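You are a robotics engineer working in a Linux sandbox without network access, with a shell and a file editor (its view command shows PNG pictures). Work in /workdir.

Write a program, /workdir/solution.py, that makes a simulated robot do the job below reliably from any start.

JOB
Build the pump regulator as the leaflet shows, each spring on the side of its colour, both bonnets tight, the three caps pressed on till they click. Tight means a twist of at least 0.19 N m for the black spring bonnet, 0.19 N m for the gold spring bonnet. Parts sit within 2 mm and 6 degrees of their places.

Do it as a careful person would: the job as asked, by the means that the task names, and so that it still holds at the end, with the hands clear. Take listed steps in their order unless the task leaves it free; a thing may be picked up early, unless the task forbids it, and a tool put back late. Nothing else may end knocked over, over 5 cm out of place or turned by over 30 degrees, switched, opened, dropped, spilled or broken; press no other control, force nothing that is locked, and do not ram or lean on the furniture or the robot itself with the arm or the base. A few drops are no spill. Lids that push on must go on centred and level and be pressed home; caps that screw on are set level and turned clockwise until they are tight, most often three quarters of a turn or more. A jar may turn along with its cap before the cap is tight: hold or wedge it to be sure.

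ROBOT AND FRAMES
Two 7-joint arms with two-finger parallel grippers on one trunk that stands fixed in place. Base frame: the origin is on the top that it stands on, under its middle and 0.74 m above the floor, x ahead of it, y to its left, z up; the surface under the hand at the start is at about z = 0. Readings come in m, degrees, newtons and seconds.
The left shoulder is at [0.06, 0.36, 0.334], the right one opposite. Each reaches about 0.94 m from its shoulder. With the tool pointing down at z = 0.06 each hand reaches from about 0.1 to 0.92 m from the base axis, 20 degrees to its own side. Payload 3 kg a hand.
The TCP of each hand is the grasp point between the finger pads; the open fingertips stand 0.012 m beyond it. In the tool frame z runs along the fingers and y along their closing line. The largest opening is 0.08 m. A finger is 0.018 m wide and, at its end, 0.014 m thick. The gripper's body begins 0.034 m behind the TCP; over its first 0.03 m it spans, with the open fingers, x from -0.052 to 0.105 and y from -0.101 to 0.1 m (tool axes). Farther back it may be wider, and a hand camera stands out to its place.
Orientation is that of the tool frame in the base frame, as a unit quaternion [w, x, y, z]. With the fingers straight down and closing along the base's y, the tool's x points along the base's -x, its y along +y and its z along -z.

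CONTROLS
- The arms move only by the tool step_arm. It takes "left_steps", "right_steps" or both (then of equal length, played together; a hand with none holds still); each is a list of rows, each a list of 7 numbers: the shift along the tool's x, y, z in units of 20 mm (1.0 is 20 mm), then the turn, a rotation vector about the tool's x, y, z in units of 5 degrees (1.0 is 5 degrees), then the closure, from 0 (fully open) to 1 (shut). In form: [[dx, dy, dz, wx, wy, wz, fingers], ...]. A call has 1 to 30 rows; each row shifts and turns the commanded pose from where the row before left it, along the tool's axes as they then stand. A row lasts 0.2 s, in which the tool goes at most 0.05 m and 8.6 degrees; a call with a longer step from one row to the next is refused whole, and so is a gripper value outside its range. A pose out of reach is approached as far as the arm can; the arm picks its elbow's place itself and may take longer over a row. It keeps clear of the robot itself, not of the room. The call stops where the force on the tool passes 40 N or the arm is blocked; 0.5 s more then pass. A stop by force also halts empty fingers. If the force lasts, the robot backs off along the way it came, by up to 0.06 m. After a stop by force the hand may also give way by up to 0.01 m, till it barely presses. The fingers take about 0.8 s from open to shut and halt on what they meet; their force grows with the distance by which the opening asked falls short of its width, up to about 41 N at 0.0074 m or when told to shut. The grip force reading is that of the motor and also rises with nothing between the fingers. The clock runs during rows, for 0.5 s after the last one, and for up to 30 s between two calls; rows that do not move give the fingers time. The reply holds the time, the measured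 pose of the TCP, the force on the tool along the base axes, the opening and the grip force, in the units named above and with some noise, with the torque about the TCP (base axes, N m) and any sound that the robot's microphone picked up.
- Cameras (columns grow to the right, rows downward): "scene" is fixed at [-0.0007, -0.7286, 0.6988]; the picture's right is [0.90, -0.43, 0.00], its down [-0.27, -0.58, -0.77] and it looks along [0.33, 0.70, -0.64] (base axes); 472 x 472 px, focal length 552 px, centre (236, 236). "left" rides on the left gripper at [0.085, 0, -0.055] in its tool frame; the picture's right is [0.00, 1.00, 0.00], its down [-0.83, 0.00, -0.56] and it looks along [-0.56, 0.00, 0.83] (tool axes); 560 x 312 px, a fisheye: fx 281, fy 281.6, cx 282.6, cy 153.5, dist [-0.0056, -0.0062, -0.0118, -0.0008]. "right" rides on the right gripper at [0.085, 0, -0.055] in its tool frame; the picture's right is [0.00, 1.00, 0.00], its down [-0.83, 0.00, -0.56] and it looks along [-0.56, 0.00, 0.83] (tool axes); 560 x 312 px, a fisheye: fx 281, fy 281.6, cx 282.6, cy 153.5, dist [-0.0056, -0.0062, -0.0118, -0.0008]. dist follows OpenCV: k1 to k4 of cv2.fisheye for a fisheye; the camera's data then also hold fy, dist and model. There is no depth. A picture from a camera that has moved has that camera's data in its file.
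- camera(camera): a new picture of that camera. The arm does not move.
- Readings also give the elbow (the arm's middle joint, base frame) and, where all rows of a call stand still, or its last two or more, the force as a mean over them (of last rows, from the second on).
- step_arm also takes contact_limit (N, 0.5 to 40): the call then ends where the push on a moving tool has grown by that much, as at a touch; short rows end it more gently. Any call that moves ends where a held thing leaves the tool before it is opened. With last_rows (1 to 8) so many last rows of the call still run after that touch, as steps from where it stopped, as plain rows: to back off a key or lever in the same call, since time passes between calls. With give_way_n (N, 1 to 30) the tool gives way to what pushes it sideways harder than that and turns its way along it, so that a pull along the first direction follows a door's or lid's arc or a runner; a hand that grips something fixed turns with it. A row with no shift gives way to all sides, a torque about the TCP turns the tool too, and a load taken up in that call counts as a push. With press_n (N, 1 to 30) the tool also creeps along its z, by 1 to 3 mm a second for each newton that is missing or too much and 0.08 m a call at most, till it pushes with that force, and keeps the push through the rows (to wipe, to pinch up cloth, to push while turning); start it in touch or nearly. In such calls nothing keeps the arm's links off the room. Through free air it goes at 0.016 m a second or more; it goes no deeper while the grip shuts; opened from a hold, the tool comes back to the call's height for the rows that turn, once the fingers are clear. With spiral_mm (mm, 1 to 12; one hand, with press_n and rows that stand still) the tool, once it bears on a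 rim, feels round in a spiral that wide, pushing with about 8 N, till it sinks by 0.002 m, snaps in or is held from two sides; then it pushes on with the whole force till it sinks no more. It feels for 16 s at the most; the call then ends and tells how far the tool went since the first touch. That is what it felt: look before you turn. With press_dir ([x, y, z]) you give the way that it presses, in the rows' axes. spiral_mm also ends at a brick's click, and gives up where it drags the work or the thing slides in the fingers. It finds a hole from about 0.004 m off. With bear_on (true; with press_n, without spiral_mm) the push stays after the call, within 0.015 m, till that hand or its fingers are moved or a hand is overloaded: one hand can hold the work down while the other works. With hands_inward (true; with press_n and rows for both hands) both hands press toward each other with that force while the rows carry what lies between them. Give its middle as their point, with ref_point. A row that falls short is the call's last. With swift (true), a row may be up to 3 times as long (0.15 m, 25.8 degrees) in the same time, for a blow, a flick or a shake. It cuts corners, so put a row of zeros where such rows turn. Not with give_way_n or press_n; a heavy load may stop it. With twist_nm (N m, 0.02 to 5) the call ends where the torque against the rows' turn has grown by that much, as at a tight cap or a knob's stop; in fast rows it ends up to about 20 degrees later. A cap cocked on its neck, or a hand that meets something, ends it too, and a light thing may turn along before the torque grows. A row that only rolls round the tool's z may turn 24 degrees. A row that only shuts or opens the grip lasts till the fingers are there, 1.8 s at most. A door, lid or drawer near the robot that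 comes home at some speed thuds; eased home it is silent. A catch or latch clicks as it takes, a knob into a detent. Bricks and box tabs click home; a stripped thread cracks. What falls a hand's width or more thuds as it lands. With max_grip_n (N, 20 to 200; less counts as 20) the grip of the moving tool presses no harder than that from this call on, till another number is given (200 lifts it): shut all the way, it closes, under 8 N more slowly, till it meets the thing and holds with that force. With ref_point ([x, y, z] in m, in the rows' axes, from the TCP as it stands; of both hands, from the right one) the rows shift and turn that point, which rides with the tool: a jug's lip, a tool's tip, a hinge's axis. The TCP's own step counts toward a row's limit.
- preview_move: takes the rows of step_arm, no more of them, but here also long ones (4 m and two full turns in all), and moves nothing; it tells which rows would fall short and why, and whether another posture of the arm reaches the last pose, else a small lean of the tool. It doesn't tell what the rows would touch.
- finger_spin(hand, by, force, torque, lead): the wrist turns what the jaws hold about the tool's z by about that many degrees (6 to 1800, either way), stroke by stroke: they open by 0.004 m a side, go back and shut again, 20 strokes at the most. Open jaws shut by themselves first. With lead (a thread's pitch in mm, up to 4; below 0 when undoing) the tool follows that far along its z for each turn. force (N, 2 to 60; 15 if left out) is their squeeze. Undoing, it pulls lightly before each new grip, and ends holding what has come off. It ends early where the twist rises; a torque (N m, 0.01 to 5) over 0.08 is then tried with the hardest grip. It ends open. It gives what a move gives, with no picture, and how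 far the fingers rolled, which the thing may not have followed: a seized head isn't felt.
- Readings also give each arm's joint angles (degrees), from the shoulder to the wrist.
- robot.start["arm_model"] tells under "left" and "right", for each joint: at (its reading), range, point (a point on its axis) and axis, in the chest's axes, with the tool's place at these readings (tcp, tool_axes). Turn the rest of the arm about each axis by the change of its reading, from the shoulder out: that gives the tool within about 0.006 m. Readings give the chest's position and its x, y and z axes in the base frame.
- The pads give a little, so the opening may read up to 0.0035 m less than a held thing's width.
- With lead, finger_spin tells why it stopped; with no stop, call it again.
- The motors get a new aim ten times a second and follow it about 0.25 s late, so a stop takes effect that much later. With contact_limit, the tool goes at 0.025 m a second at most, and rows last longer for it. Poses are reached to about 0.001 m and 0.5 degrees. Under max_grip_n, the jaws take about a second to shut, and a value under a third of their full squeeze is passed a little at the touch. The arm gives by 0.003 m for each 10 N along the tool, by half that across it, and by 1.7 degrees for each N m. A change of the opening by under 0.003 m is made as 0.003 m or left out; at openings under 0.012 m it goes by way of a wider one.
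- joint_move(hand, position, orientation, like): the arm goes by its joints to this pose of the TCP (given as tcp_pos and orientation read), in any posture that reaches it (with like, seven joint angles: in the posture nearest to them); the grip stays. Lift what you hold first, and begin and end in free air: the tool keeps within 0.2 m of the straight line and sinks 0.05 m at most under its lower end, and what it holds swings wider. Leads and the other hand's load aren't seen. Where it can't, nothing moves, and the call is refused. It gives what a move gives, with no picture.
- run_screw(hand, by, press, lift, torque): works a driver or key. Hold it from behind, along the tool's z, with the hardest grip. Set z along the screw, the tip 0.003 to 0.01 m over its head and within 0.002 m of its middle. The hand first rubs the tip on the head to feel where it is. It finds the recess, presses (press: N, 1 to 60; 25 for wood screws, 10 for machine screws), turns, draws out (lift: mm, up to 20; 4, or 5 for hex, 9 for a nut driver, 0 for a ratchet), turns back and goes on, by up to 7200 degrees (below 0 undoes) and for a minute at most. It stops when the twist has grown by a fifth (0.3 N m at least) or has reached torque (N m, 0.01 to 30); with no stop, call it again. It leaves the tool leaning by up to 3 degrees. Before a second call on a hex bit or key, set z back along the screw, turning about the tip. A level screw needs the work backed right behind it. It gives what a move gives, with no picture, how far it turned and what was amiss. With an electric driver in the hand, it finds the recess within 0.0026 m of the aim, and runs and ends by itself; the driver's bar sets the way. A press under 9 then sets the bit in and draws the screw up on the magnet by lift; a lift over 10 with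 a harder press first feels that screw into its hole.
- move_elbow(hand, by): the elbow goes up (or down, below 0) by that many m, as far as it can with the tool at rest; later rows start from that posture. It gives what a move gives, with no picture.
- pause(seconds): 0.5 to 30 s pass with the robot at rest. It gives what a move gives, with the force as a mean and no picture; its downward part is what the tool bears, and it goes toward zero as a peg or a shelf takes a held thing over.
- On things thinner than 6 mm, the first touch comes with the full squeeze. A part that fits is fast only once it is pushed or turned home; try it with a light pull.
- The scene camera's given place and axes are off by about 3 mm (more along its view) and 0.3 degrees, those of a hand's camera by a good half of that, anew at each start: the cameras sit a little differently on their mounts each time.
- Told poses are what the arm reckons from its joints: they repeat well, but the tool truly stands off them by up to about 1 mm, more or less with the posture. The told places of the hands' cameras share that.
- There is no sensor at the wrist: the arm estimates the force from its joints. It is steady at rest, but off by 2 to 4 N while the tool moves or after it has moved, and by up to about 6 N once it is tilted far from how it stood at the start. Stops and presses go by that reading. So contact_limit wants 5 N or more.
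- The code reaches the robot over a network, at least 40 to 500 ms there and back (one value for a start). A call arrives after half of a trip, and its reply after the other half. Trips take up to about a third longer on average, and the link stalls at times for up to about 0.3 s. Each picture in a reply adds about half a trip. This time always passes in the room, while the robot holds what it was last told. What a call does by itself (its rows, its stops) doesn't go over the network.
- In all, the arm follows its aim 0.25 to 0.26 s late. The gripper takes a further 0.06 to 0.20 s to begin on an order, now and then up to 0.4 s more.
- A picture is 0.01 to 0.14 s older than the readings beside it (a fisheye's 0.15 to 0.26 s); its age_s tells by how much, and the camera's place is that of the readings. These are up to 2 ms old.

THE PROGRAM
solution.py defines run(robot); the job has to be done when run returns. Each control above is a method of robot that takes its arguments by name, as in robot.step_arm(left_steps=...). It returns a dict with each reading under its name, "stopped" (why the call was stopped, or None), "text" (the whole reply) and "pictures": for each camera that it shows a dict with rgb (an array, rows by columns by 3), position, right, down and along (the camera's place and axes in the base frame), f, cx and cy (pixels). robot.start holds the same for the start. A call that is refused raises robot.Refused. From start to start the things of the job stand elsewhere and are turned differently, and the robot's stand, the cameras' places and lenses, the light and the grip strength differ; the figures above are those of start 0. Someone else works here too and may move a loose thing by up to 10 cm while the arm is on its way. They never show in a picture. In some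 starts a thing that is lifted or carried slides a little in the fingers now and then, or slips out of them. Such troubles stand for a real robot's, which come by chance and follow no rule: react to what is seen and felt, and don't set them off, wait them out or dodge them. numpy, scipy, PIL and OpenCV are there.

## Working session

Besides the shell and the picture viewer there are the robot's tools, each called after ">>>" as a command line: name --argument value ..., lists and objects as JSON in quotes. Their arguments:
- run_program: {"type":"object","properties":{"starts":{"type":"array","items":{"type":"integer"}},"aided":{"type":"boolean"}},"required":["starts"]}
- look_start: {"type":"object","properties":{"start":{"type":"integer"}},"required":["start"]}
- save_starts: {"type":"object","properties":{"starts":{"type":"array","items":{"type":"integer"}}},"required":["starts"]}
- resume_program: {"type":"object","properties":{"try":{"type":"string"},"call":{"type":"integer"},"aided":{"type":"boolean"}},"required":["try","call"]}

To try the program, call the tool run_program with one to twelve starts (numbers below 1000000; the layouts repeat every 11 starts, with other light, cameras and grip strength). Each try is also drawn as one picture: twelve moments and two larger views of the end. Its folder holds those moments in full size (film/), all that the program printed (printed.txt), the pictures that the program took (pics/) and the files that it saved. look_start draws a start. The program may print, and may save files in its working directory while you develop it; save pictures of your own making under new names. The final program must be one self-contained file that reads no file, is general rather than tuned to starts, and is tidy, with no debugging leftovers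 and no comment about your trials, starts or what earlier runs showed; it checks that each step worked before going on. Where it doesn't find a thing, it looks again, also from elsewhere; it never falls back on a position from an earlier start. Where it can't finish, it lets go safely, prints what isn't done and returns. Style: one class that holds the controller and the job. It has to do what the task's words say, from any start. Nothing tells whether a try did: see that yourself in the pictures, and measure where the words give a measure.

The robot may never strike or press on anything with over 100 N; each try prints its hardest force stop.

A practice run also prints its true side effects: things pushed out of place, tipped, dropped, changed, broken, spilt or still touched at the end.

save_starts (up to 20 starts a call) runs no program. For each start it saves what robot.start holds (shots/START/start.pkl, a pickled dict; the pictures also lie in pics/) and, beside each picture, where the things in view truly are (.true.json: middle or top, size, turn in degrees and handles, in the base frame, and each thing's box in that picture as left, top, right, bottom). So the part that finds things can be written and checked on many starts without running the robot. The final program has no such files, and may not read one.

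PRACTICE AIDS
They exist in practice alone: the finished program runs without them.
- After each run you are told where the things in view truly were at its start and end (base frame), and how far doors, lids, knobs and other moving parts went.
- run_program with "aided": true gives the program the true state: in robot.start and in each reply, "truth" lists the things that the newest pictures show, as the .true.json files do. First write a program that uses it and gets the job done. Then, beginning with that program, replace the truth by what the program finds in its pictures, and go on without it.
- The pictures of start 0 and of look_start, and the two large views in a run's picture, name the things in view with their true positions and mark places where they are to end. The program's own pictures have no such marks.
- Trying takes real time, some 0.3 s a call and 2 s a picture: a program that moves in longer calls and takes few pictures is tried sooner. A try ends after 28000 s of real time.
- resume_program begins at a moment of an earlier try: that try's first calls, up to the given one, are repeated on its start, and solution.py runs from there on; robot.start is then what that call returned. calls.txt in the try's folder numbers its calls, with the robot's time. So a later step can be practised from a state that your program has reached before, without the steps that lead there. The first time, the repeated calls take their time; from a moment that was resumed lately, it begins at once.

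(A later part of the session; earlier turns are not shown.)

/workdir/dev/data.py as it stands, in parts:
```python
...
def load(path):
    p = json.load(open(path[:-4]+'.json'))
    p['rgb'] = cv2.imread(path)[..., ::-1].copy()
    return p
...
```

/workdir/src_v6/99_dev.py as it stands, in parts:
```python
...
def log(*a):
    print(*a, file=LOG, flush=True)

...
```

>>> run_program --starts '[149,150,151,152,153,154,155,156,157,158,159,160]' --aided true

```text
start 149: the program ran to its end; ended at 1352 s after 691 calls; force stops 0; side effects: none; picture: runs/055_start149/film.png
truly, at the start (base frame, m): pressure spool middle [0.245, -0.032, 0.033], turned -94.0 degrees; spring seat middle [0.245, 0.04, 0.008], turned 128.0 degrees; red regulator spring middle [0.473, -0.225, 0.018], turned -39.0 degrees; spring guide middle [0.296, -0.159, 0.011], turned -157.0 degrees; flow spool middle [0.222, 0.106, 0.027], turned -44.0 degrees; spring seat middle [0.186, -0.046, 0.008], turned -168.0 degrees; green regulator spring middle [0.426, 0.322, 0.018], turned 107.0 degrees; spring guide middle [0.291, 0.502, 0.011], turned -124.0 degrees; damping jet middle [0.241, 0.15, 0.009], turned 180.0 degrees; black spring bonnet middle [0.338, -0.091, 0.017], turned 161.0 degrees; red tamper cap middle [0.407, 0.48, 0.009], turned -161.0 degrees; gold spring bonnet middle [0.4, 0.098, 0.019], turned 67.0 degrees; jet cap middle [0.206, -0.247, 0.012], turned 58.0 degrees; regulator leaflet middle [0.571, 0.184, 0.133], turned -91.0 degrees; right spool carrier middle [0.23, 0.37, 0.009], turned -90.0 degrees
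truly, at the end (base frame, m): black spring bonnet middle [0.32, 0.178, 0.109], turned 131.0 degrees; red tamper cap middle [0.32, 0.178, 0.148], turned 79.0 degrees; gold spring bonnet middle [0.32, 0.082, 0.109], turned -76.0 degrees; green tamper cap middle [0.32, 0.082, 0.148], turned 25.0 degrees; jet cap middle [0.32, 0.13, 0.071], turned -122.0 degrees; valve coil middle [0.364, -0.835, 0.022], turned -90.0 degrees; valve coil middle [0.364, -0.76, 0.022], turned -90.0 degrees; valve coil middle [0.364, -0.91, 0.022], turned -90.0 degrees

start 150: the program ran to its end; ended at 1184 s after 628 calls; force stops 0; side effects: none; picture: runs/055_start150/film.png
truly, at the start (base frame, m): spring seat middle [0.419, 0.396, 0.008], turned -8.0 degrees; red regulator spring middle [0.428, 0.022, 0.018], turned 9.0 degrees; spring guide middle [0.312, -0.173, 0.011], turned 123.0 degrees; flow spool middle [0.383, 0.267, 0.027], turned 20.0 degrees; spring seat middle [0.242, 0.085, 0.008], turned -138.0 degrees; green regulator spring middle [0.261, 0.174, 0.018], turned 70.0 degrees; damping jet middle [0.315, 0.008, 0.009], turned 29.0 degrees; black spring bonnet middle [0.133, -0.067, 0.017], turned 66.0 degrees; red tamper cap middle [0.401, 0.345, 0.009], turned 13.0 degrees; gold spring bonnet middle [0.087, 0.155, 0.019], turned 158.0 degrees; green tamper cap middle [0.411, 0.154, 0.009], turned 113.0 degrees; regulator leaflet middle [0.574, 0.056, 0.133], turned -88.0 degrees
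truly, at the end (base frame, m): black spring bonnet middle [0.32, 0.178, 0.109], turned 160.0 degrees; gold spring bonnet middle [0.32, 0.082, 0.109], turned -141.0 degrees; valve coil middle [0.363, -0.835, 0.022], turned -90.0 degrees; valve coil middle [0.363, -0.76, 0.022], turned -90.0 degrees; valve coil middle [0.363, -0.91, 0.022], turned -90.0 degrees

start 151: the program ran to its end; ended at 1236 s after 619 calls; force stops 0; side effects: none; picture: runs/055_start151/film.png
truly, at the start (base frame, m): pressure spool middle [0.225, -0.211, 0.033], turned -83.0 degrees; spring seat middle [0.376, 0.257, 0.008], turned 117.0 degrees; red regulator spring middle [0.345, -0.162, 0.018], turned 70.0 degrees; spring guide middle [0.357, -0.356, 0.011], turned 172.0 degrees; flow spool middle [0.316, 0.276, 0.027], turned -5.0 degrees; spring seat middle [0.399, 0.053, 0.008], turned 66.0 degrees; green regulator spring middle [0.335, 0.159, 0.018], turned 35.0 degrees; spring guide middle [0.168, 0.147, 0.011], turned 124.0 degrees; damping jet middle [0.209, 0.107, 0.009], turned -105.0 degrees; black spring bonnet middle [0.399, 0.134, 0.017], turned -104.0 degrees; red tamper cap middle [0.229, 0.147, 0.009], turned -116.0 degrees; gold spring bonnet middle [0.237, 0.007, 0.019], turned -105.0 degrees; green tamper cap middle [0.376, -0.245, 0.009], turned -94.0 degrees; jet cap middle [0.171, -0.02, 0.012], turned 14.0 degrees; regulator leaflet middle [0.567, 0.134, 0.133], turned -94.0 degrees; left spool carrier middle [0.231, -0.261, 0.009], turned -83.0 degrees
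truly, at the end (base frame, m): black spring bonnet middle [0.32, 0.078, 0.109], turned 137.0 degrees; red tamper cap middle [0.32, 0.078, 0.148], turned -116.0 degrees; gold spring bonnet middle [0.32, -0.018, 0.109], turned 5.0 degrees; green tamper cap middle [0.32, -0.018, 0.148], turned -94.0 degrees; jet cap middle [0.32, 0.03, 0.071], turned -136.0 degrees; valve coil middle [0.363, -0.86, 0.022], turned -90.0 degrees; valve coil middle [0.363, -0.935, 0.022], turned -90.0 degrees

start 152: the program ran to its end; ended at 1367 s after 592 calls; force stops 0; side effects: none; picture: runs/055_start152/film.png
truly, at the start (base frame, m): pressure spool middle [0.173, -0.227, 0.033], turned -76.0 degrees; spring seat middle [0.114, 0.199, 0.008], turned -68.0 degrees; red regulator spring middle [0.159, -0.062, 0.018], turned -148.0 degrees; spring guide middle [0.13, -0.151, 0.011], turned 72.0 degrees; flow spool middle [0.379, 0.071, 0.027], turned 73.0 degrees; spring seat middle [0.277, -0.261, 0.008], turned 24.0 degrees; green regulator spring middle [0.252, 0.025, 0.018], turned 27.0 degrees; spring guide middle [0.309, 0.058, 0.011], turned -119.0 degrees; damping jet middle [0.379, -0.05, 0.009], turned -115.0 degrees; black spring bonnet middle [0.452, -0.343, 0.017], turned 59.0 degrees; red tamper cap middle [0.161, 0.177, 0.009], turned 148.0 degrees; gold spring bonnet middle [0.425, 0.233, 0.019], turned 97.0 degrees; green tamper cap middle [0.113, -0.081, 0.009], turned 158.0 degrees; jet cap middle [0.421, 0.029, 0.012], turned -164.0 degrees; regulator leaflet middle [0.574, -0.039, 0.133], turned -88.0 degrees; left spool carrier middle [0.185, -0.275, 0.009], turned -76.0 degrees
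truly, at the end (base frame, m): black spring bonnet middle [0.32, -0.022, 0.109], turned -11.0 degrees; red tamper cap middle [0.32, -0.022, 0.148], turned 16.0 degrees; gold spring bonnet middle [0.32, -0.118, 0.109], turned 143.0 degrees; green tamper cap middle [0.32, -0.118, 0.148], turned -2.0 degrees; jet cap middle [0.32, -0.07, 0.071], turned -153.0 degrees; valve coil middle [0.363, -0.96, 0.022], turned -90.0 degrees

start 153: the program ran to its end; ended at 1230 s after 664 calls; force stops 0; side effects: none; picture: runs/055_start153/film.png
truly, at the start (base frame, m): pressure spool middle [0.249, 0.015, 0.033], turned -104.0 degrees; spring seat middle [0.121, 0.085, 0.008], turned -143.0 degrees; red regulator spring middle [0.335, -0.071, 0.018], turned -73.0 degrees; spring guide middle [0.192, 0.12, 0.011], turned -51.0 degrees; flow spool middle [0.296, 0.329, 0.027], turned 151.0 degrees; spring seat middle [0.344, -0.357, 0.008], turned 9.0 degrees; green regulator spring middle [0.279, 0.476, 0.018], turned -141.0 degrees; spring guide middle [0.38, 0.091, 0.011], turned 5.0 degrees; damping jet middle [0.15, 0.236, 0.009], turned -158.0 degrees; black spring bonnet middle [0.39, -0.034, 0.017], turned -83.0 degrees; red tamper cap middle [0.11, 0.207, 0.009], turned -79.0 degrees; gold spring bonnet middle [0.358, 0.425, 0.019], turned 152.0 degrees; green tamper cap middle [0.375, -0.163, 0.009], turned 2.0 degrees; jet cap middle [0.394, 0.222, 0.012], turned -16.0 degrees; regulator leaflet middle [0.577, 0.132, 0.133], turned -91.0 degrees; right spool carrier middle [0.23, 0.32, 0.009], turned -90.0 degrees
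truly, at the end (base frame, m): black spring bonnet middle [0.32, 0.128, 0.109], turned -34.0 degrees; red tamper cap middle [0.32, 0.128, 0.148], turned -180.0 degrees; gold spring bonnet middle [0.32, 0.032, 0.109], turned -5.0 degrees; green tamper cap middle [0.32, 0.032, 0.148], turned 2.0 degrees; jet cap middle [0.32, 0.08, 0.071], turned -15.0 degrees; valve coil middle [0.363, -0.81, 0.022], turned -90.0 degrees; valve coil middle [0.363, -0.885, 0.022], turned -90.0 degrees; valve coil middle [0.363, -0.96, 0.022], turned -90.0 degrees

start 154: the program ran to its end; ended at 1398 s after 712 calls; force stops 0; side effects: none; picture: runs/055_start154/film.png
truly, at the start (base frame, m): pressure spool middle [0.358, -0.251, 0.033], turned -116.0 degrees; red regulator spring middle [0.407, -0.116, 0.018], turned -119.0 degrees; spring guide middle [0.38, -0.009, 0.011], turned 116.0 degrees; spring seat middle [0.384, -0.433, 0.008], turned -42.0 degrees; green regulator spring middle [0.345, 0.261, 0.018], turned -58.0 degrees; spring guide middle [0.511, 0.268, 0.011], turned -91.0 degrees; black spring bonnet middle [0.281, -0.265, 0.018], turned -162.0 degrees; red tamper cap middle [0.283, 0.082, 0.009], turned 28.0 degrees; gold spring bonnet middle [0.208, 0.021, 0.019], turned 168.0 degrees; green tamper cap middle [0.257, -0.073, 0.009], turned -119.0 degrees; jet cap middle [0.304, 0.132, 0.012], turned 30.0 degrees; regulator leaflet middle [0.578, -0.131, 0.133], turned -92.0 degrees; left spool carrier middle [0.336, -0.295, 0.009], turned -116.0 degrees
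truly, at the end (base frame, m): black spring bonnet middle [0.32, -0.022, 0.109], turned 114.0 degrees; red tamper cap middle [0.32, -0.022, 0.148], turned 68.0 degrees; gold spring bonnet middle [0.32, -0.118, 0.109], turned 35.0 degrees; green tamper cap middle [0.32, -0.118, 0.148], turned 61.0 degrees; jet cap middle [0.32, -0.07, 0.071], turned -116.0 degrees; valve coil middle [0.364, -0.96, 0.022], turned -90.0 degrees

start 155: the program ran to its end; ended at 1328 s after 699 calls; force stops 0; side effects: none; picture: runs/055_start155/film.png
truly, at the start (base frame, m): pressure spool middle [0.254, -0.275, 0.033], turned -102.0 degrees; red regulator spring middle [0.09, -0.102, 0.018], turned -136.0 degrees; spring guide middle [0.137, -0.095, 0.011], turned -70.0 degrees; flow spool middle [0.385, -0.065, 0.027], turned 112.0 degrees; spring seat middle [0.371, -0.368, 0.008], turned 28.0 degrees; green regulator spring middle [0.311, 0.34, 0.018], turned -76.0 degrees; spring guide middle [0.249, -0.165, 0.011], turned -31.0 degrees; damping jet middle [0.222, -0.125, 0.009], turned -103.0 degrees; black spring bonnet middle [0.485, -0.312, 0.017], turned -33.0 degrees; gold spring bonnet middle [0.245, -0.017, 0.019], turned 78.0 degrees; green tamper cap middle [0.102, -0.209, 0.009], turned 111.0 degrees; jet cap middle [0.165, 0.067, 0.012], turned -22.0 degrees; regulator leaflet middle [0.534, -0.001, 0.133], turned -92.0 degrees; left spool carrier middle [0.243, -0.324, 0.009], turned -102.0 degrees
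truly, at the end (base frame, m): black spring bonnet middle [0.32, -0.022, 0.109], turned 38.0 degrees; red tamper cap middle [0.32, -0.022, 0.148], turned -55.0 degrees; gold spring bonnet middle [0.32, -0.118, 0.109], turned -67.0 degrees; green tamper cap middle [0.32, -0.118, 0.148], turned -159.0 degrees; jet cap middle [0.32, -0.07, 0.071], turned -11.0 degrees; valve coil middle [0.364, -0.96, 0.022], turned -90.0 degrees

start 156: the program ran to its end; ended at 1270 s after 637 calls; force stops 0; side effects: none; picture: runs/055_start156/film.png
truly, at the start (base frame, m): pressure spool middle [0.23, -0.06, 0.033], turned -90.0 degrees; spring seat middle [0.088, 0.141, 0.008], turned 130.0 degrees; red regulator spring middle [0.285, -0.187, 0.018], turned -39.0 degrees; spring guide middle [0.424, -0.199, 0.011], turned 77.0 degrees; flow spool middle [0.084, 0.208, 0.027], turned -162.0 degrees; spring seat middle [0.205, 0.194, 0.008], turned -112.0 degrees; green regulator spring middle [0.198, 0.535, 0.018], turned 116.0 degrees; spring guide middle [0.382, 0.195, 0.011], turned 126.0 degrees; damping jet middle [0.263, 0.042, 0.009], turned 145.0 degrees; black spring bonnet middle [0.328, -0.052, 0.017], turned -137.0 degrees; red tamper cap middle [0.023, 0.205, 0.009], turned 101.0 degrees; gold spring bonnet middle [0.411, 0.423, 0.019], turned -17.0 degrees; green tamper cap middle [0.256, 0.193, 0.009], turned 107.0 degrees; jet cap middle [0.133, 0.244, 0.012], turned -94.0 degrees; regulator leaflet middle [0.564, 0.136, 0.133], turned -92.0 degrees; right spool carrier middle [0.23, 0.37, 0.009], turned -90.0 degrees
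truly, at the end (base frame, m): spring seat middle [0.319, 0.082, 0.086], turned -110.0 degrees; green regulator spring middle [0.32, 0.082, 0.105], turned 96.0 degrees; spring guide middle [0.32, 0.082, 0.122], turned -63.0 degrees; black spring bonnet middle [0.32, 0.178, 0.109], turned 60.0 degrees; red tamper cap middle [0.32, 0.178, 0.148], turned 12.0 degrees; gold spring bonnet middle [0.32, 0.082, 0.109], turned 64.0 degrees; green tamper cap middle [0.32, 0.082, 0.148], turned -153.0 degrees; jet cap middle [0.32, 0.13, 0.071], turned 166.0 degrees; valve coil middle [0.363, -0.835, 0.022], turned -90.0 degrees; valve coil middle [0.363, -0.76, 0.022], turned -90.0 degrees; valve coil middle [0.363, -0.91, 0.022], turned -90.0 degrees

start 157: the program ran to its end; ended at 1598 s after 745 calls; force stops 0; side effects: none; picture: runs/055_start157/film.png
truly, at the start (base frame, m): pressure spool middle [0.259, -0.068, 0.033], turned -85.0 degrees; spring seat middle [0.228, 0.122, 0.008], turned -83.0 degrees; red regulator spring middle [0.41, -0.045, 0.018], turned 111.0 degrees; spring guide middle [0.323, -0.289, 0.011], turned 54.0 degrees; flow spool middle [0.296, 0.258, 0.027], turned 115.0 degrees; spring seat middle [0.202, -0.202, 0.008], turned -116.0 degrees; green regulator spring middle [0.176, 0.069, 0.018], turned -104.0 degrees; spring guide middle [0.478, 0.278, 0.011], turned 43.0 degrees; damping jet middle [0.155, 0.019, 0.009], turned -60.0 degrees; black spring bonnet middle [0.401, -0.235, 0.017], turned -135.0 degrees; red tamper cap middle [0.368, 0.312, 0.009], turned 65.0 degrees; gold spring bonnet middle [0.094, 0.179, 0.019], turned -101.0 degrees; green tamper cap middle [0.195, -0.09, 0.009], turned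 111.0 degrees; jet cap middle [0.118, 0.008, 0.012], turned 10.0 degrees; regulator leaflet middle [0.56, 0.029, 0.133], turned -91.0 degrees; left spool carrier middle [0.263, -0.118, 0.009], turned -85.0 degrees
truly, at the end (base frame, m): black spring bonnet middle [0.32, 0.178, 0.109], turned 88.0 degrees; red tamper cap middle [0.32, 0.178, 0.148], turned -53.0 degrees; gold spring bonnet middle [0.32, 0.082, 0.109], turned -76.0 degrees; green tamper cap middle [0.32, 0.082, 0.148], turned -39.0 degrees; jet cap middle [0.32, 0.13, 0.071], turned 160.0 degrees; valve coil middle [0.364, -0.835, 0.022], turned -90.0 degrees; valve coil middle [0.364, -0.76, 0.022], turned -90.0 degrees; valve coil middle [0.364, -0.91, 0.022], turned -90.0 degrees

start 158: the program ran to its end; ended at 1264 s after 630 calls; force stops 0; side effects: none; picture: runs/055_start158/film.png
truly, at the start (base frame, m): pressure spool middle [0.203, -0.002, 0.033], turned -90.0 degrees; spring seat middle [0.303, 0.368, 0.008], turned 18.0 degrees; red regulator spring middle [0.146, 0.07, 0.018], turned 13.0 degrees; spring guide middle [0.268, 0.166, 0.011], turned 136.0 degrees; flow spool middle [0.237, 0.241, 0.027], turned -42.0 degrees; spring seat middle [0.428, -0.083, 0.008], turned -8.0 degrees; green regulator spring middle [0.192, 0.132, 0.018], turned 108.0 degrees; spring guide middle [0.363, 0.429, 0.011], turned 151.0 degrees; damping jet middle [0.227, -0.154, 0.009], turned 170.0 degrees; black spring bonnet middle [0.34, -0.022, 0.017], turned -7.0 degrees; red tamper cap middle [0.307, 0.252, 0.009], turned -89.0 degrees; gold spring bonnet middle [0.158, 0.222, 0.019], turned 137.0 degrees; green tamper cap middle [0.212, 0.082, 0.009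], turned -112.0 degrees; jet cap middle [0.139, -0.071, 0.012], turned 41.0 degrees; regulator leaflet middle [0.567, 0.161, 0.133], turned -90.0 degrees; right spool carrier middle [0.23, 0.37, 0.009], turned -90.0 degrees
truly, at the end (base frame, m): spring seat middle [0.32, 0.082, 0.086], turned 149.0 degrees; spring guide middle [0.321, 0.083, 0.122], turned 98.0 degrees; green regulator spring middle [0.321, 0.082, 0.105], turned -33.0 degrees; black spring bonnet middle [0.32, 0.178, 0.109], turned -90.0 degrees; red tamper cap middle [0.32, 0.178, 0.148], turned 1.0 degrees; gold spring bonnet middle [0.32, 0.082, 0.109], turned 179.0 degrees; green tamper cap middle [0.32, 0.082, 0.148], turned -102.0 degrees; jet cap middle [0.32, 0.13, 0.071], turned -139.0 degrees; valve coil middle [0.364, -0.835, 0.022], turned -90.0 degrees; valve coil middle [0.364, -0.76, 0.022], turned -90.0 degrees; valve coil middle [0.364, -0.91, 0.022], turned -90.0 degrees

start 159: the program ran to its end; ended at 1250 s after 910 calls; force stops 1, the hardest at 40 N; side effects: none; picture: runs/055_start159/film.png
truly, at the start (base frame, m): pressure spool middle [0.098, -0.094, 0.033], turned -92.0 degrees; spring seat middle [0.212, 0.038, 0.008], turned 122.0 degrees; red regulator spring middle [0.208, 0.094, 0.018], turned -122.0 degrees; spring guide middle [0.246, -0.24, 0.011], turned -9.0 degrees; flow spool middle [0.434, 0.412, 0.027], turned -11.0 degrees; spring seat middle [0.02, -0.116, 0.008], turned -58.0 degrees; green regulator spring middle [0.052, 0.199, 0.018], turned 143.0 degrees; spring guide middle [0.129, 0.032, 0.011], turned 46.0 degrees; damping jet middle [0.068, 0.116, 0.009], turned 5.0 degrees; black spring bonnet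 middle [0.446, -0.382, 0.017], turned 49.0 degrees; red tamper cap middle [0.377, 0.358, 0.009], turned -30.0 degrees; gold spring bonnet middle [0.363, 0.21, 0.019], turned -112.0 degrees; green tamper cap middle [0.319, -0.093, 0.009], turned -54.0 degrees; jet cap middle [0.389, 0.004, 0.012], turned -16.0 degrees; regulator leaflet middle [0.568, 0.018, 0.133], turned -89.0 degrees
truly, at the end (base frame, m): spring seat middle [0.32, -0.018, 0.086], turned -109.0 degrees; red regulator spring middle [0.319, 0.078, 0.105], turned -124.0 degrees; spring guide middle [0.319, 0.078, 0.122], turned 51.0 degrees; spring seat middle [0.32, 0.078, 0.086], turned -49.0 degrees; green regulator spring middle [0.319, -0.018, 0.105], turned 60.0 degrees; spring guide middle [0.32, -0.019, 0.122], turned -115.0 degrees; black spring bonnet middle [0.456, -0.35, 0.042], turned 20.0 degrees; red tamper cap middle [0.377, 0.358, 0.009], turned -30.0 degrees; gold spring bonnet middle [0.363, 0.21, 0.019], turned -112.0 degrees; green tamper cap middle [0.319, -0.093, 0.009], turned -54.0 degrees; jet cap middle [0.32, 0.03, 0.071], turned -6.0 degrees; regulator leaflet middle [0.568, 0.018, 0.133], turned -89.0 degrees; left spool carrier middle [0.096, -0.144, 0.009], turned -92.0 degrees
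Not done (the right arm finds no way out): black spring bonnet, gold spring bonnet, red tamper cap, green tamper cap
The hand is not clear yet: the right arm finds no way out
The hand is not clear yet: the right arm finds no way out
The hand is not clear yet: the right arm finds no way out

start 160: the program ran to its end; ended at 1357 s after 672 calls; force stops 0; side effects: none; picture: runs/055_start160/film.png
truly, at the start (base frame, m): pressure spool middle [0.245, -0.032, 0.033], turned -94.0 degrees; spring seat middle [0.245, 0.04, 0.008], turned 128.0 degrees; red regulator spring middle [0.473, -0.225, 0.018], turned -39.0 degrees; spring guide middle [0.296, -0.159, 0.011], turned -157.0 degrees; flow spool middle [0.222, 0.106, 0.027], turned -44.0 degrees; spring seat middle [0.186, -0.046, 0.008], turned -168.0 degrees; green regulator spring middle [0.426, 0.322, 0.018], turned 107.0 degrees; spring guide middle [0.291, 0.502, 0.011], turned -124.0 degrees; damping jet middle [0.241, 0.15, 0.009], turned 180.0 degrees; black spring bonnet middle [0.338, -0.091, 0.017], turned 161.0 degrees; red tamper cap middle [0.407, 0.48, 0.009], turned -161.0 degrees; gold spring bonnet middle [0.4, 0.098, 0.019], turned 67.0 degrees; green tamper cap middle [0.106, 0.007, 0.009], turned 166.0 degrees; jet cap middle [0.206, -0.247, 0.012], turned 58.0 degrees; regulator leaflet middle [0.571, 0.184, 0.133], turned -91.0 degrees; right spool carrier middle [0.23, 0.37, 0.009], turned -90.0 degrees
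truly, at the end (base frame, m): black spring bonnet middle [0.32, 0.178, 0.109], turned -146.0 degrees; red tamper cap middle [0.32, 0.178, 0.148], turned 127.0 degrees; gold spring bonnet middle [0.32, 0.082, 0.109], turned -48.0 degrees; green tamper cap middle [0.32, 0.082, 0.148], turned 103.0 degrees; jet cap middle [0.32, 0.13, 0.071], turned -165.0 degrees; valve coil middle [0.364, -0.835, 0.022], turned -90.0 degrees; valve coil middle [0.364, -0.76, 0.022], turned -90.0 degrees; valve coil middle [0.364, -0.91, 0.022], turned -90.0 degrees
```

```bash
cd /workdir && python3 dev/sum.py 055; grep -n "===== black" runs/055_start159/log.txt; sed -n '/===== black/,$p' runs/055_start159/log.txt | cut -c1-260 | awk '!/preview/ || c++<12' | grep -v "^  try" | head -90
```

```text
## 055_start149 L6 end 1352.0 cal [0.75, 0.77] press ['16', '23', '23'] spin [1408, 1403] pecks {}
   low {'sits guide': 0.43}
    gold spring bonnet -1 : set0.2, lies a little otherwise, set0.9
## 055_start150 L7 end 1184.3 cal [0.77, 0.78] press ['16', '23', '16'] spin [1442, 1396] pecks {}
   low {'sits guide': 0.37, 'sits bonnet': 0.47}
    spring guide -1 : slid -2.1
## 055_start151 L8 end 1235.9 cal [0.78, 0.78] press ['16', '23', '16'] spin [1396, 1396] pecks {}
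   low {'sits spool': 0.49, 'sits guide': 0.37, 'sits bonnet': 0.44}
    damping jet 0 : something has been moved, LR
    gold spring bonnet -1 : set-0.1, set-0.6
## 055_start152 L9 end 1367.0 cal [0.75, 0.76] press ['16', '23', '23'] spin [1396, 1394] pecks {}
   low {'sits spool': 0.46, 'sits guide': 0.24}
## 055_start153 L10 end 1229.6 cal [0.76, 0.73] press ['23', '23', '16'] spin [1395, 1632] pecks {}
   low {'confirm': 0.43, 'sits guide': 0.37, 'sits bonnet': 0.48}
    green regulator spring -1 : TOUCH, the grasp missed, LR, lies a little otherwise, set-0.1
    black spring bonnet 1 : set-0.2, set0.3
## 055_start154 L0 end 1397.5 cal [0.76, 0.77] press ['23', '23', '23'] spin [1399, 1397] pecks {}
   low {'sits guide': 0.35, 'sits bonnet': 0.45}
    jet cap 0 : something has been moved, LR, set3.1, lies a little otherwise, set4.2, lies a little otherwise
    gold spring bonnet -1 : set-0.1, lies a little otherwise, set0.8
## 055_start155 L1 end 1327.5 cal [0.76, 0.75] press ['23', '23', '16'] spin [1461, 1472] pecks {}
   low {'sits guide': 0.42, 'shows guide': 0.48, 'sits bonnet': 0.49}
    jet cap 0 : something has been moved, LR, set0.0, slid -1.7
    gold spring bonnet -1 : set-1.1, set-0.8
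## 055_start156 L2 end 1269.8 cal [0.76, 0.75] press ['16', '23', '23'] spin [1395, 1391] pecks {}
   low {'sits guide': 0.36}
## 055_start157 L3 end 1597.7 cal [0.75, 0.76] press ['23', '16'] spin [1395, 1391] pecks {}
   low {'sits guide': 0.4, 'sits bonnet': 0.46}
    gold spring bonnet -1 : set-0.2, set0.9
    red tamper cap 1 : LOST, has slipped out, LR, LOST, has slipped out, LR, set1.5, lies a little otherwise, set-3.0
## 055_start158 L4 end 1263.5 cal [0.73, 0.77] press ['16', '16', '23'] spin [1467, 1622] pecks {'black spring bonnet 1': 2}
   low {'sits guide': 0.45, 'sits bonnet': 0.48}
    damping jet 0 : slid -1.9
    spring seat -1 : LOST, has slipped out, LR
## 055_start159 L5 end 1243.6 cal [0.77, 0.77] press ['16'] spin [] pecks {}
   low {'confirm': 0.38, 'sits guide': 0.45}
    flow spool -1 : FORCE spiral 40
    spring seat 1 : LOST, has slipped out, LR, set-0.1
    spring seat -1 : set-1.1, lies a little otherwise, set1.4, set0.5
    green regulator spring -1 : LOST, has slipped out, LR, set13.7, set1.1
    black spring bonnet 1 : set0.3, SIDESTEP, set0.2, SIDESTEP, SIDESTEP, SIDESTEP, SIDESTEP
    PRINTED: Not done (the right arm finds no way out): black spring bonnet, gold spring bonnet, red tamper cap, green tamper cap
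The hand is not clear yet: the right arm finds no way out
The hand is not clear yet: the right arm finds no way out
The hand is not clear yet: the right arm finds no way out
## 055_start160 L6 end 1357.0 cal [0.77, 0.77] press ['23', '23', '23'] spin [1398, 1390] pecks {}
   low {'sits spool': 0.46, 'sits seat': 0.43, 'sits guide': 0.37}
    gold spring bonnet -1 : set-0.2, set0.5
684:===== black spring bonnet 1 1097.2
===== black spring bonnet 1 1097.2
travel left [0.44 0.44 0.36] [-0.  0.  0.] top 0.36 miss 0.0023 None [30.6, -37.8, -37.1, 143.1, -23.0, 70.2, 7.9]
swing left [-78.4, -13.9, -0.6, 126.8, -0.3, 67.1, -33.8] None 1107.8
swing right [-11.4, -29.4, -0.4, 143.6, -0.2, 65.9, -11.7] None 1110.7
chosen after 0
travel right [ 0.4364 -0.393   0.0777] [-131.  -39.    0.] top 0.36 miss 0.0016 None [-13.7, 8.2, 2.3, 156.1, 99.8, 33.5, 24.6]
  [pic 89 view_from_above t=1117.2]
   confirm black spring bonnet fit 0.99 seen 0.99 edges 0.73 [-0.6 -0.4  0. ]
         truth black spring bonnet lying [ 0.4458 -0.3821  0.0174] err [-0.2 -0.1  0.4] tilt 89 age 0
   flip 0.73 0.48
   arrived 0.028 [ 0.4 -0.6  0. ]
  [pic 90 pick t=1122.6]
   confirm black spring bonnet fit 0.99 seen 1.0 edges 0.7 [0.  0.1 0. ]
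         truth black spring bonnet lying [ 0.4459 -0.382   0.0174] err [-0.1 -0.   0.4] tilt 89 age 0
   flip 0.7 0.5
   arrived 0.0 [-0.1 -0.1 -0.2]
   shut [ 0.4359 -0.3936  0.0174] F [-0.2 -0.4  0.2] T [-0.02, -0.06, 0.36] w 0.0348 42.5 None t 1126.2
chosen after 0
travel right [ 0.4198 -0.3847  0.0923] [120.  50.   0.] top 0.092 miss 0.0007 None [-90.8, 49.2, 66.0, 139.3, -13.7, 61.1, -125.2]
   elbow [-47.7, 21.1, 28.7, 138.3, 24.1, 64.5, -155.9] 1142.6
   arrived 0.01 [ 0.3 -0.8 -0.4]
   arrived -0.006 [-0.4  0.3  6.3]
   set down 0.3 [ 0.4194 -0.3844  0.0576] F [-0.3 -1.4  2.3] T [-0.11, -0.29, 0.27] w 0.0348 43.0 stopped in row 9 (right hand): the force on the tool changed by as much as was asked; the commanded pose now lies on the row's line, as far along as the tool got 
chosen after 0
travel right [ 0.4197 -0.3846  0.124 ] [-80.   0.   0.] top 0.124 miss 0.0016 None [-25.4, 18.8, 26.2, 131.2, 163.8, -32.6, -86.4]
   elbow [-25.4, 18.8, 26.2, 131.2, 163.7, -32.6, -86.4] 1159.3
  [pic 91 view_from_above t=1161.7]
   confirm black spring bonnet fit 0.98 seen 0.98 edges 0.73 [-0.9  0.6  0. ]
         truth black spring bonnet upright [ 0.4187 -0.384   0.042 ] err [-0.3  1.   0. ] tilt 0 age 0
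   arrived 0.028 [0.1 0.3 0.3]
  [pic 92 pick t=1166.1]
   confirm black spring bonnet fit 0.98 seen 0.98 edges 0.67 [ 0. -0.  0.]
         truth black spring bonnet upright [ 0.4188 -0.3841  0.042 ] err [-0.2  0.9  0. ] tilt 0 age 0
   arrived 0.0 [-0.2 -0.1 -0.2]
   shut [ 0.4188 -0.3841  0.0639] F [ 0.6 -1.6  0.3] T [0.12, 0.02, 0.14] w 0.0351 43.3 None t 1170.2
   preview 14 right hand would fall short: row 1, 2, 3, 4, 5, 6, 7, 8, 9, 10, 11, 12, 13, 14 (row 1: joint 5, 6 at its end (1 is at the shoulder
   preview 14 right hand would fall short: row 1, 2, 3, 4, 5, 6, 7, 8, 9, 10, 11, 12, 13, 14 (row 1: joint 5, 6 at its end (1 is at the shoulder
   preview 14 right hand would fall short: row 1, 2, 3, 4, 5, 6, 7, 8, 9, 10, 11, 12, 13, 14 (row 1: joint 5, 6 at its end (1 is at the shoulder
   preview 14 right hand would fall short: row 1, 2, 3, 4, 5, 6, 7, 8, 9, 10, 11, 12, 13, 14 (row 1: joint 5, 6 at its end (1 is at the shoulder
   preview 14 right hand would fall short: row 1, 2, 3, 4, 5, 6, 7, 8, 9, 10, 11, 12, 13, 14 (row 1: joint 5, 6 at its end (1 is at the shoulder
   preview 14 right hand would fall short: row 1, 2, 3, 4, 5, 6, 7, 8, 9, 10, 11, 12, 13, 14 (row 1: joint 5, 6 at its end (1 is at the shoulder
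   preview 14 right hand would fall short: row 1, 2, 3, 4, 5, 6, 7, 8, 9, 10, 11, 12, 13, 14 (row 1: joint 5, 6 at its end (1 is at the shoulder
   preview 14 right hand would fall short: row 1, 2, 3, 4, 5, 6, 7, 8, 9, 10, 11, 12, 13, 14 (row 1: joint 5, 6 at its end (1 is at the shoulder
   preview 21 right hand would fall short: row 1, 2, 3, 4, 5, 6, 7, 8, 9, 10, 11, 12, 13, 14, 15, 16, 17, 18, 19, 20, 21 (row 1: joint 5, 6 at i
   preview 14 right hand would fall short: row 1, 2, 3, 4, 5, 6, 7, 8, 9, 10, 11, 12, 13, 14 (row 1: joint 5, 6 at its end (1 is at the shoulder
   preview 20 right hand would fall short: row 1, 2, 3, 4, 5, 6, 7, 8, 9, 10, 11, 12, 13, 14, 15, 16, 17, 18, 19, 20 (row 1: joint 5, 6 at its e
   preview 18 right hand would fall short: row 1, 2, 3, 4, 5, 6, 7, 8, 9, 10, 11, 12, 13, 14, 15, 16, 17, 18 (row 1: joint 5, 6 at its end (1 is
   sidestep [ 0.4177 -0.3839  0.1283] right hand out of reach, approached as far as the arm can
chosen after 49
travel right [ 0.455  -0.35    0.0989] [-0.  0.  0.] top 0.128 miss 0.0018 None [-14.5, 25.8, 20.2, 123.8, 163.6, -32.5, -162.1]
   arrived 0.01 [ 0.5 -0.1  1. ]
   arrived -0.006 [ 0.5 -0.   6.2]
   set down 0.2 [ 0.4555 -0.35    0.0641] F [-1.4 -0.9 -0.9] T [0.16, -0.12, 0.22] w 0.0351 43.3 stopped in row 10 (right hand): the force on the tool changed by as much as was asked; the commanded pose now lies on the row's line, as far along as the tool got 
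   sidestep [ 0.454  -0.3499  0.1057] right hand out of reach, approached as far as the arm can
   sidestep [ 0.416  -0.3152  0.1369] right hand out of reach, approached as far as the arm can
   sidestep [ 0.4151 -0.3151  0.1437] right hand out of reach, approached as far as the arm can
   sidestep [ 0.4137 -0.3152  0.148 ] right hand out of reach, approached as far as the arm can
END 1243.6
```

View /workdir/runs/055_start159/film.png

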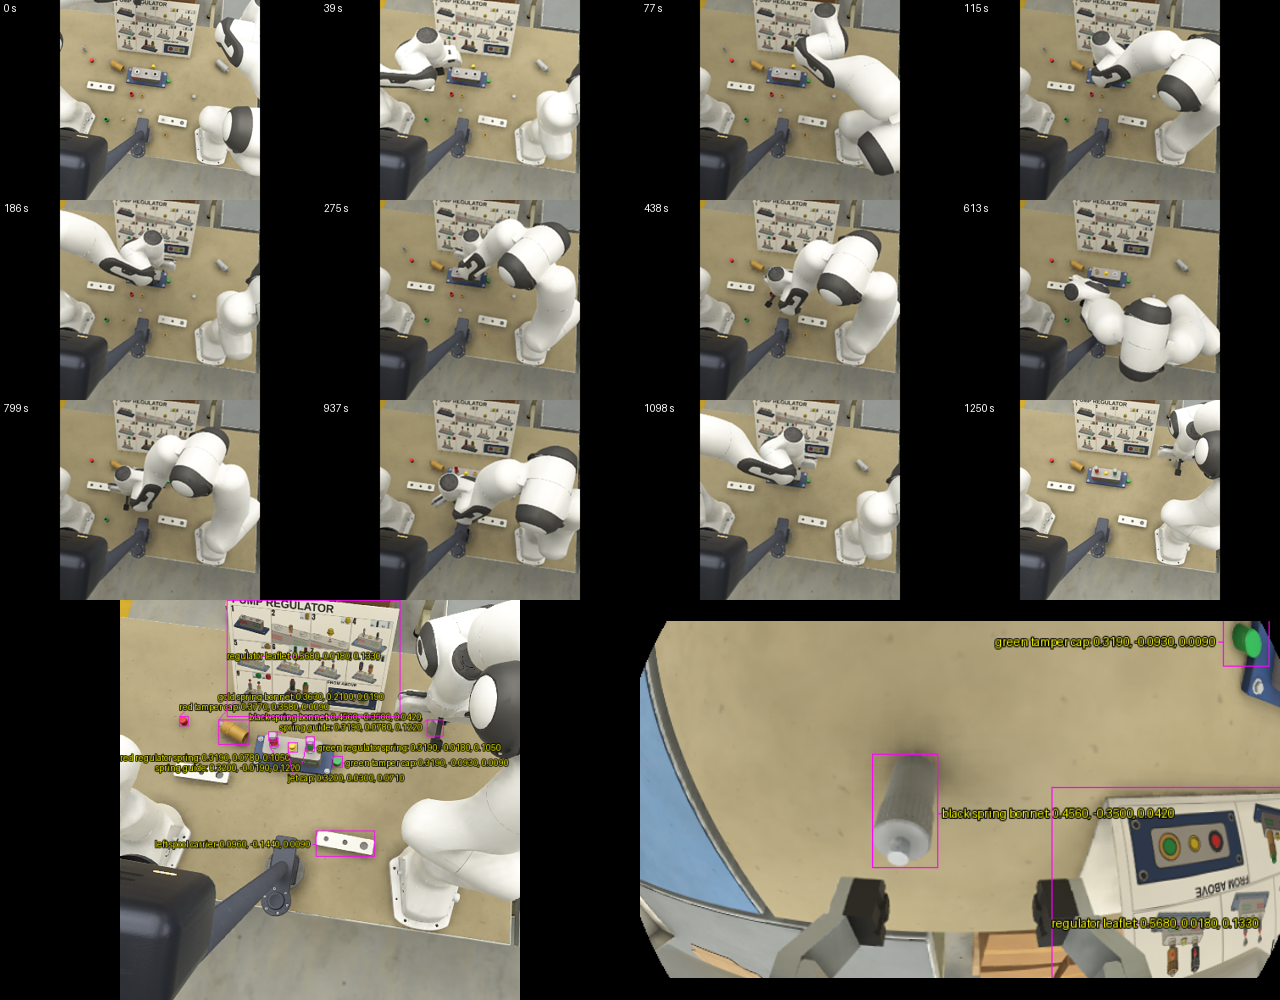

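```bash
cd /workdir && python3 - <<'E'
import glob,re
n=0
for d in sorted(glob.glob('runs/0[3-9]*')):
    try: L=open(d+'/log.txt').read().split('\n')
    except: continue
    prev=None; step=''
    for l in L:
        if l.startswith('====='): step=' '.join(l.split()[1:-1])
        if l.startswith(('travel','swing')) or l.startswith('   elbow'):
            try: j=eval(l[l.rindex('['):l.rindex(']')+1])
            except: continue
            n+=1
            if l.startswith('travel') and (j[5]<3 or abs(j[4])>125): 
                print(d[5:],step,'|',re.sub(r' top.*None','',prev)[:110],'->',re.sub(r' top.*None','',l)[7:130])
            prev=l.strip()
print(n)
E
python3 - <<'E'
import pickle
s=pickle.load(open('/workdir/shots/0/start.pkl','rb'))
print(s['arm_model']['right']['range'], s['arm_model']['left']['range'])
E
```

```text
030_start52 black spring bonnet 1 | travel left [0.4013 0.1491 0.086 ] [ 76. -45. -15.] [9.0, 10.6, 11.5, 152.8, 93.5, 41.3, 2.4] -> left [0.4156 0.1827 0.0927] [-60.  44.   0.] [82.0, 10.9, -57.5, 157.8, 126.4, 38.7, -153.4]
030_start56 spring seat -1 | travel right [0.1291 0.1752 0.14  ] [120.   0.   0.] [44.0, 20.7, 38.0, 128.7, -21.2, 36.8, -22.6] -> right [0.0505 0.2117 0.0767] [130.  26.   0.] [45.6, 36.0, 38.3, 133.1, -16.8, 1.4, -38.2]
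030_start60 gold spring bonnet -1 | elbow [42.1, 57.9, 42.6, 78.9, -46.1, 80.3, -32.7] 1179.0 -> right [0.1399 0.1758 0.0953] [120.  59.   0.] [13.6, 58.3, 45.1, 138.5, -51.3, -27.5, -32.4]
030_start60 green tamper cap -1 | travel right [0.3196 0.0775 0.1962] [-0.  0.  0.] [46.2, 5.1, 13.1, 134.9, -1.8, 40.0, 60.7] -> right [ 0.3188 -0.0972  0.08  ] [90. 33.  0.] [138.1, -40.5, -107.7, 168.6, 23.0, -18.3, -92.5]
033_start57 gold spring bonnet -1 | swing left [-11.8, -29.4, 0.0, 143.7, -0.2, 65.8, -11.6] None 914.8 -> left [0.3966 0.428  0.0832] [-17.  33.  -8.] [76.0, -50.4, -100.4, 171.2, 42.6, -27.5, -94.3]
033_start57 gold spring bonnet -1 | swing left [-11.9, -29.3, 0.0, 143.6, 0.0, 65.9, -11.8] None 922.4 -> left [0.3966 0.428  0.0832] [-17.  33.  -8.] [76.3, -50.6, -100.6, 171.0, 43.2, -27.8, -95.0]
033_start60 gold spring bonnet -1 | travel right [0.3688 0.2232 0.0832] [ 68. -33.  -8.] [54.1, 64.4, 20.4, 54.3, -24.6, 98.0, 7.9] -> right [0.1428 0.1718 0.0916] [120.  56.   0.] [17.5, 53.9, 40.6, 137.2, -57.3, -27.8, -22.7]
033_start60 green tamper cap -1 | travel right [0.3197 0.0775 0.1964] [-0.  0.  0.] [58.7, 4.8, 0.5, 134.8, -0.7, 40.0, 59.1] -> right [ 0.3189 -0.0973  0.08  ] [90. 33.  0.] [138.5, -38.3, -110.2, 169.3, 14.0, -17.7, -84.7]
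034_start63 black spring bonnet 1 | travel left [0.4004 0.1489 0.0876] [ 76. -45. -15.] [17.8, 9.8, 3.0, 153.3, 94.6, 42.4, 2.1] -> left [0.4156 0.1834 0.0923] [-60.  44.   0.] [19.6, 6.1, 2.8, 156.3, 126.1, 31.4, -159.8]
034_start68 gold spring bonnet -1 | swing left [-11.4, -29.4, -0.3, 143.7, -0.4, 65.8, -11.3] None 1314.2 -> left [0.3967 0.428  0.0832] [-17.  33.  -8.] [75.9, -50.6, -100.7, 171.3, 42.2, -27.6, -94.2]
038_start71 gold spring bonnet -1 | travel right [0.3682 0.2211 0.0832] [ 68. -33.  -8.] [73.6, 62.3, -15.9, 57.3, 4.3, 93.9, -4.5] -> right [0.1417 0.171  0.0919] [120.  56.   0.] [3.5, 65.4, 60.3, 145.0, -10.2, -20.2, -74.4]
038_start71 gold spring bonnet -1 | swing right [-137.4, 43.7, 134.4, 141.7, -31.1, 74.8, 15.3] None 1410.6 -> right [0.1417 0.171  0.0919] [120.  56.   0.] [8.6, 59.8, 51.5, 142.2, -35.0, -22.6, -48.8]
038_start74 black spring bonnet 1 | travel left [0.4006 0.1486 0.0876] [ 76. -45. -15.] [42.2, 10.6, -21.0, 153.4, 96.8, 46.4, 2.6] -> left [0.4149 0.184  0.092 ] [-60.  44.   0.] [56.9, 7.0, -33.7, 157.1, 125.7, 34.7, -156.5]
038_start79 gold spring bonnet -1 | swing left [-11.7, -29.5, 0.0, 143.7, -0.2, 65.8, -11.5] None 1024.0 -> left [0.397  0.4286 0.0832] [-17.  33.  -8.] [76.0, -50.3, -100.7, 171.3, 42.1, -27.6, -93.8]
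038_start80 black spring bonnet 1 | travel left [ 0.4128 -0.2239  0.0777] [ 44. -27.   0.] [40.0, 43.8, 16.7, 97.4, 24.4, 39.8, 77.4] -> left [ 0.3495 -0.1058  0.0932] [-120.   58.    0.] top 0.101 miss 0.0279 stopped in row 30 (left hand): the arm was blocked
039_start85 black spring bonnet 1 | travel left [0.401  0.1494 0.0877] [ 76. -39. -15.] [46.5, 9.2, -21.6, 153.7, 98.0, 39.0, 5.1] -> left [0.4151 0.1835 0.0922] [-60.  50.   0.] [107.2, 39.7, -77.8, 163.0, 133.6, 68.7, -139.2]
039_start85 black spring bonnet 1 | swing left [102.2, 53.8, -127.1, 140.5, 40.0, 81.5, -46.8] None 860.6 -> left [0.4151 0.1835 0.0922] [-60.  50.   0.] [105.1, 34.8, -77.3, 162.5, 131.9, 65.2, -142.2]
039_start90 gold spring bonnet -1 | swing left [-11.5, -29.7, -0.3, 144.0, -0.2, 65.5, -11.6] None 940.8 -> left [0.3983 0.4287 0.0832] [-17.  33.  -8.] [76.3, -48.3, -101.1, 171.6, 39.7, -26.4, -90.8]
039_start90 gold spring bonnet -1 | swing left [-12.9, -29.6, 0.9, 143.8, 0.4, 65.7, -12.2] None 948.8 -> left [0.3983 0.4287 0.0832] [-17.  33.  -8.] [76.6, -48.6, -101.9, 171.7, 37.9, -26.8, -89.7]
044_start101 gold spring bonnet -1 | swing left [-11.7, -29.5, -0.1, 143.9, -0.2, 65.6, -11.4] None 994.3 -> left [0.3977 0.4279 0.0832] [-17.  33.  -8.] [75.8, -48.8, -100.4, 171.3, 41.8, -25.9, -93.1]
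044_start101 gold spring bonnet -1 | swing left [-11.5, -29.7, -0.3, 143.9, -0.3, 65.6, -11.7] None 1002.4 -> left [0.3977 0.4279 0.0832] [-17.  33.  -8.] [76.1, -50.1, -100.6, 171.3, 42.4, -27.3, -94.0]
044_start96 black spring bonnet 1 | travel left [0.4002 0.1488 0.0876] [ 76. -45. -15.] [43.6, 10.6, -22.5, 153.5, 96.6, 46.7, 2.5] -> left [0.4149 0.1831 0.0931] [-60.  44.   0.] [39.3, 5.9, -16.0, 156.7, 126.4, 32.1, -157.9]
049_start102 green regulator spring | travel right [0.1755 0.0723 0.0926] [100. -50.  -0.] [67.2, 34.6, 15.4, 110.0, -21.2, 87.0, -5.3] -> right [ 0.35   -0.0838  0.0513] [90. 34.  0.] [-31.6, 42.0, 55.4, 162.3, -0.6, -17.9, -76.5]
049_start102 green regulator spring | travel right [0.4137 0.3495 0.077 ] [-0. 33.  0.] [59.5, 60.6, 14.1, 66.6, -56.5, 53.3, 100.7] -> right [ 0.35   -0.0776  0.0593] [-90. -57.  -0.] [-53.9, 70.8, 57.4, 162.4, -5.0, -17.3, 79.0]
049_start96 green regulator spring | travel left [0.3359 0.1617 0.0926] [ 80. -50.   0.] [2.5, 4.7, 16.1, 161.3, 86.1, 48.1, 18.7] -> left [0.413  0.3622 0.0512] [-60.  34.  -0.] [-48.2, 32.3, 13.7, 151.2, -92.7, -26.9, -4.5]
049_start96 green regulator spring | travel left [0.413  0.3622 0.0512] [-60.  34.  -0.] [-48.2, 32.3, 13.7, 151.2, -92.7, -26.9, -4.5] -> left [0.4134 0.3626 0.42  ] [-52.  57.  34.] [-151.7, 45.4, 130.4, 147.8, -144.3, -28.3, 57.9]
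049_start97 red tamper cap | travel left [0.1404 0.1318 0.077 ] [90. 33.  0.] [74.1, 2.3, 0.8, 162.2, -11.3, 48.2, -185.2] -> left [0.3796 0.14   0.0529] [180. -53.   0.] [27.6, 15.6, 16.1, 158.0, -130.9, 51.0, -10.0]
050_start118 black spring bonnet 1 | travel left [0.4004 0.1497 0.0877] [ 76. -39. -15.] [9.5, 8.8, 15.0, 153.7, 96.2, 33.7, 4.1] -> left [0.4151 0.1834 0.092 ] [-60.  50.   0.] [101.6, 28.2, -75.7, 161.8, 131.2, 60.2, -146.7]
050_start118 black spring bonnet 1 | swing left [107.8, 48.9, -130.3, 141.5, 35.7, 77.6, -43.0] None 868.3 -> left [0.4151 0.1834 0.092 ] [-60.  50.   0.] [97.6, 22.2, -73.3, 161.0, 129.4, 55.6, -150.2]
050_start123 gold spring bonnet -1 | swing left [-11.4, -29.6, -0.4, 143.8, -0.3, 65.8, -11.5] None 966.2 -> left [0.3987 0.4272 0.0832] [-17.  33.  -8.] [76.6, -48.2, -101.3, 171.4, 39.2, -25.9, -90.9]
050_start123 gold spring bonnet -1 | swing left [-11.4, -29.5, -0.3, 143.7, -0.5, 65.8, -11.4] None 974.3 -> left [0.3987 0.4272 0.0832] [-17.  33.  -8.] [76.8, -47.8, -102.0, 171.8, 36.5, -25.9, -88.6]
050_start126 gold spring bonnet -1 | travel right [0.3689 0.2229 0.0832] [ 68. -33.  -8.] [54.2, 64.3, 19.8, 54.4, -23.9, 97.8, 7.6] -> right [0.1426 0.1719 0.0928] [120.  56.   0.] [17.7, 53.3, 40.9, 137.9, -54.9, -27.8, -24.6]
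051_start129 black spring bonnet 1 | travel left [0.4005 0.1472 0.0877] [ 76. -39. -15.] [43.9, 9.2, -18.8, 153.4, 97.5, 38.7, 4.4] -> left [0.4151 0.1842 0.0926] [-60.  50.   0.] [48.1, 7.2, -28.2, 158.7, 127.7, 42.0, -161.8]
051_start134 gold spring bonnet -1 | swing left [-11.6, -29.5, 0.0, 143.8, -0.3, 65.8, -11.5] None 1179.0 -> left [0.3989 0.4282 0.0832] [-17.  33.  -8.] [76.6, -48.6, -101.6, 171.5, 38.7, -26.3, -90.4]
051_start134 gold spring bonnet -1 | swing left [-12.2, -29.4, 0.2, 143.7, 0.0, 65.8, -12.0] None 1186.6 -> left [0.3989 0.4282 0.0832] [-17.  33.  -8.] [76.8, -48.8, -101.8, 171.7, 38.5, -27.0, -90.2]
051_start136 red regulator spring 1 | travel right [ 0.4201 -0.0763  0.0768] [-90. -45.   0.] [51.5, 17.4, -20.3, 144.7, 103.1, 43.1, 28.6] -> right [ 0.42   -0.1115  0.0601] [90. 40.  0.] [-45.0, 48.7, 50.3, 151.9, -45.2, -5.8, -50.3]
052_start140 black spring bonnet 1 | travel left [0.4001 0.1494 0.0876] [ 76. -45. -15.] [42.0, 10.6, -21.3, 153.2, 95.6, 46.9, 3.1] -> left [0.4144 0.1839 0.0923] [-60.  44.   0.] [55.5, 6.8, -32.5, 157.2, 125.8, 34.6, -156.8]
052_start145 gold spring bonnet -1 | swing left [-11.6, -29.5, -0.2, 143.8, -0.1, 65.7, -11.7] None 1055.5 -> left [0.3968 0.4283 0.0832] [-17.  33.  -8.] [76.1, -50.0, -100.1, 171.1, 43.6, -27.5, -94.4]
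052_start145 gold spring bonnet -1 | swing left [-11.7, -29.5, -0.3, 143.7, 0.1, 65.8, -12.0] None 1063.3 -> left [0.3968 0.4283 0.0832] [-17.  33.  -8.] [76.1, -50.3, -100.7, 171.2, 42.6, -27.9, -94.2]
055_start151 black spring bonnet 1 | travel left [0.4012 0.1493 0.086 ] [ 76. -45. -15.] [4.2, 11.0, 15.9, 152.7, 92.9, 40.7, 2.2] -> left [0.4164 0.1819 0.0921] [-60.  44.   0.] [106.6, 30.5, -77.8, 160.3, 127.3, 54.8, -139.6]
055_start156 gold spring bonnet -1 | swing left [-11.5, -29.6, -0.4, 143.9, -0.3, 65.5, -11.6] None 936.4 -> left [0.3979 0.4288 0.0832] [-17.  33.  -8.] [76.2, -48.2, -100.8, 171.6, 40.1, -26.3, -91.2]
055_start156 gold spring bonnet -1 | swing left [-12.4, -29.5, 0.3, 143.8, 0.3, 65.5, -12.2] None 944.2 -> left [0.3979 0.4288 0.0832] [-17.  33.  -8.] [76.2, -49.8, -100.7, 171.2, 42.4, -27.4, -93.7]
055_start159 black spring bonnet 1 | elbow [-47.7, 21.1, 28.7, 138.3, 24.1, 64.5, -155.9] 1142.6 -> right [ 0.4197 -0.3846  0.124 ] [-80.   0.   0.] [-25.4, 18.8, 26.2, 131.2, 163.8, -32.6, -86.4]
055_start159 black spring bonnet 1 | elbow [-25.4, 18.8, 26.2, 131.2, 163.7, -32.6, -86.4] 1159.3 -> right [ 0.455  -0.35    0.0989] [-0.  0.  0.] [-14.5, 25.8, 20.2, 123.8, 163.6, -32.5, -162.1]
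15750
[[-164.0, 164.0], [-99.0, 99.0], [-164.0, 164.0], [6.0, 174.0], [-164.0, 164.0], [-33.0, 179.0], [-209.0, 119.0]] [[-164.0, 164.0], [-99.0, 99.0], [-164.0, 164.0], [6.0, 174.0], [-164.0, 164.0], [-33.0, 179.0], [-209.0, 119.0]]
```

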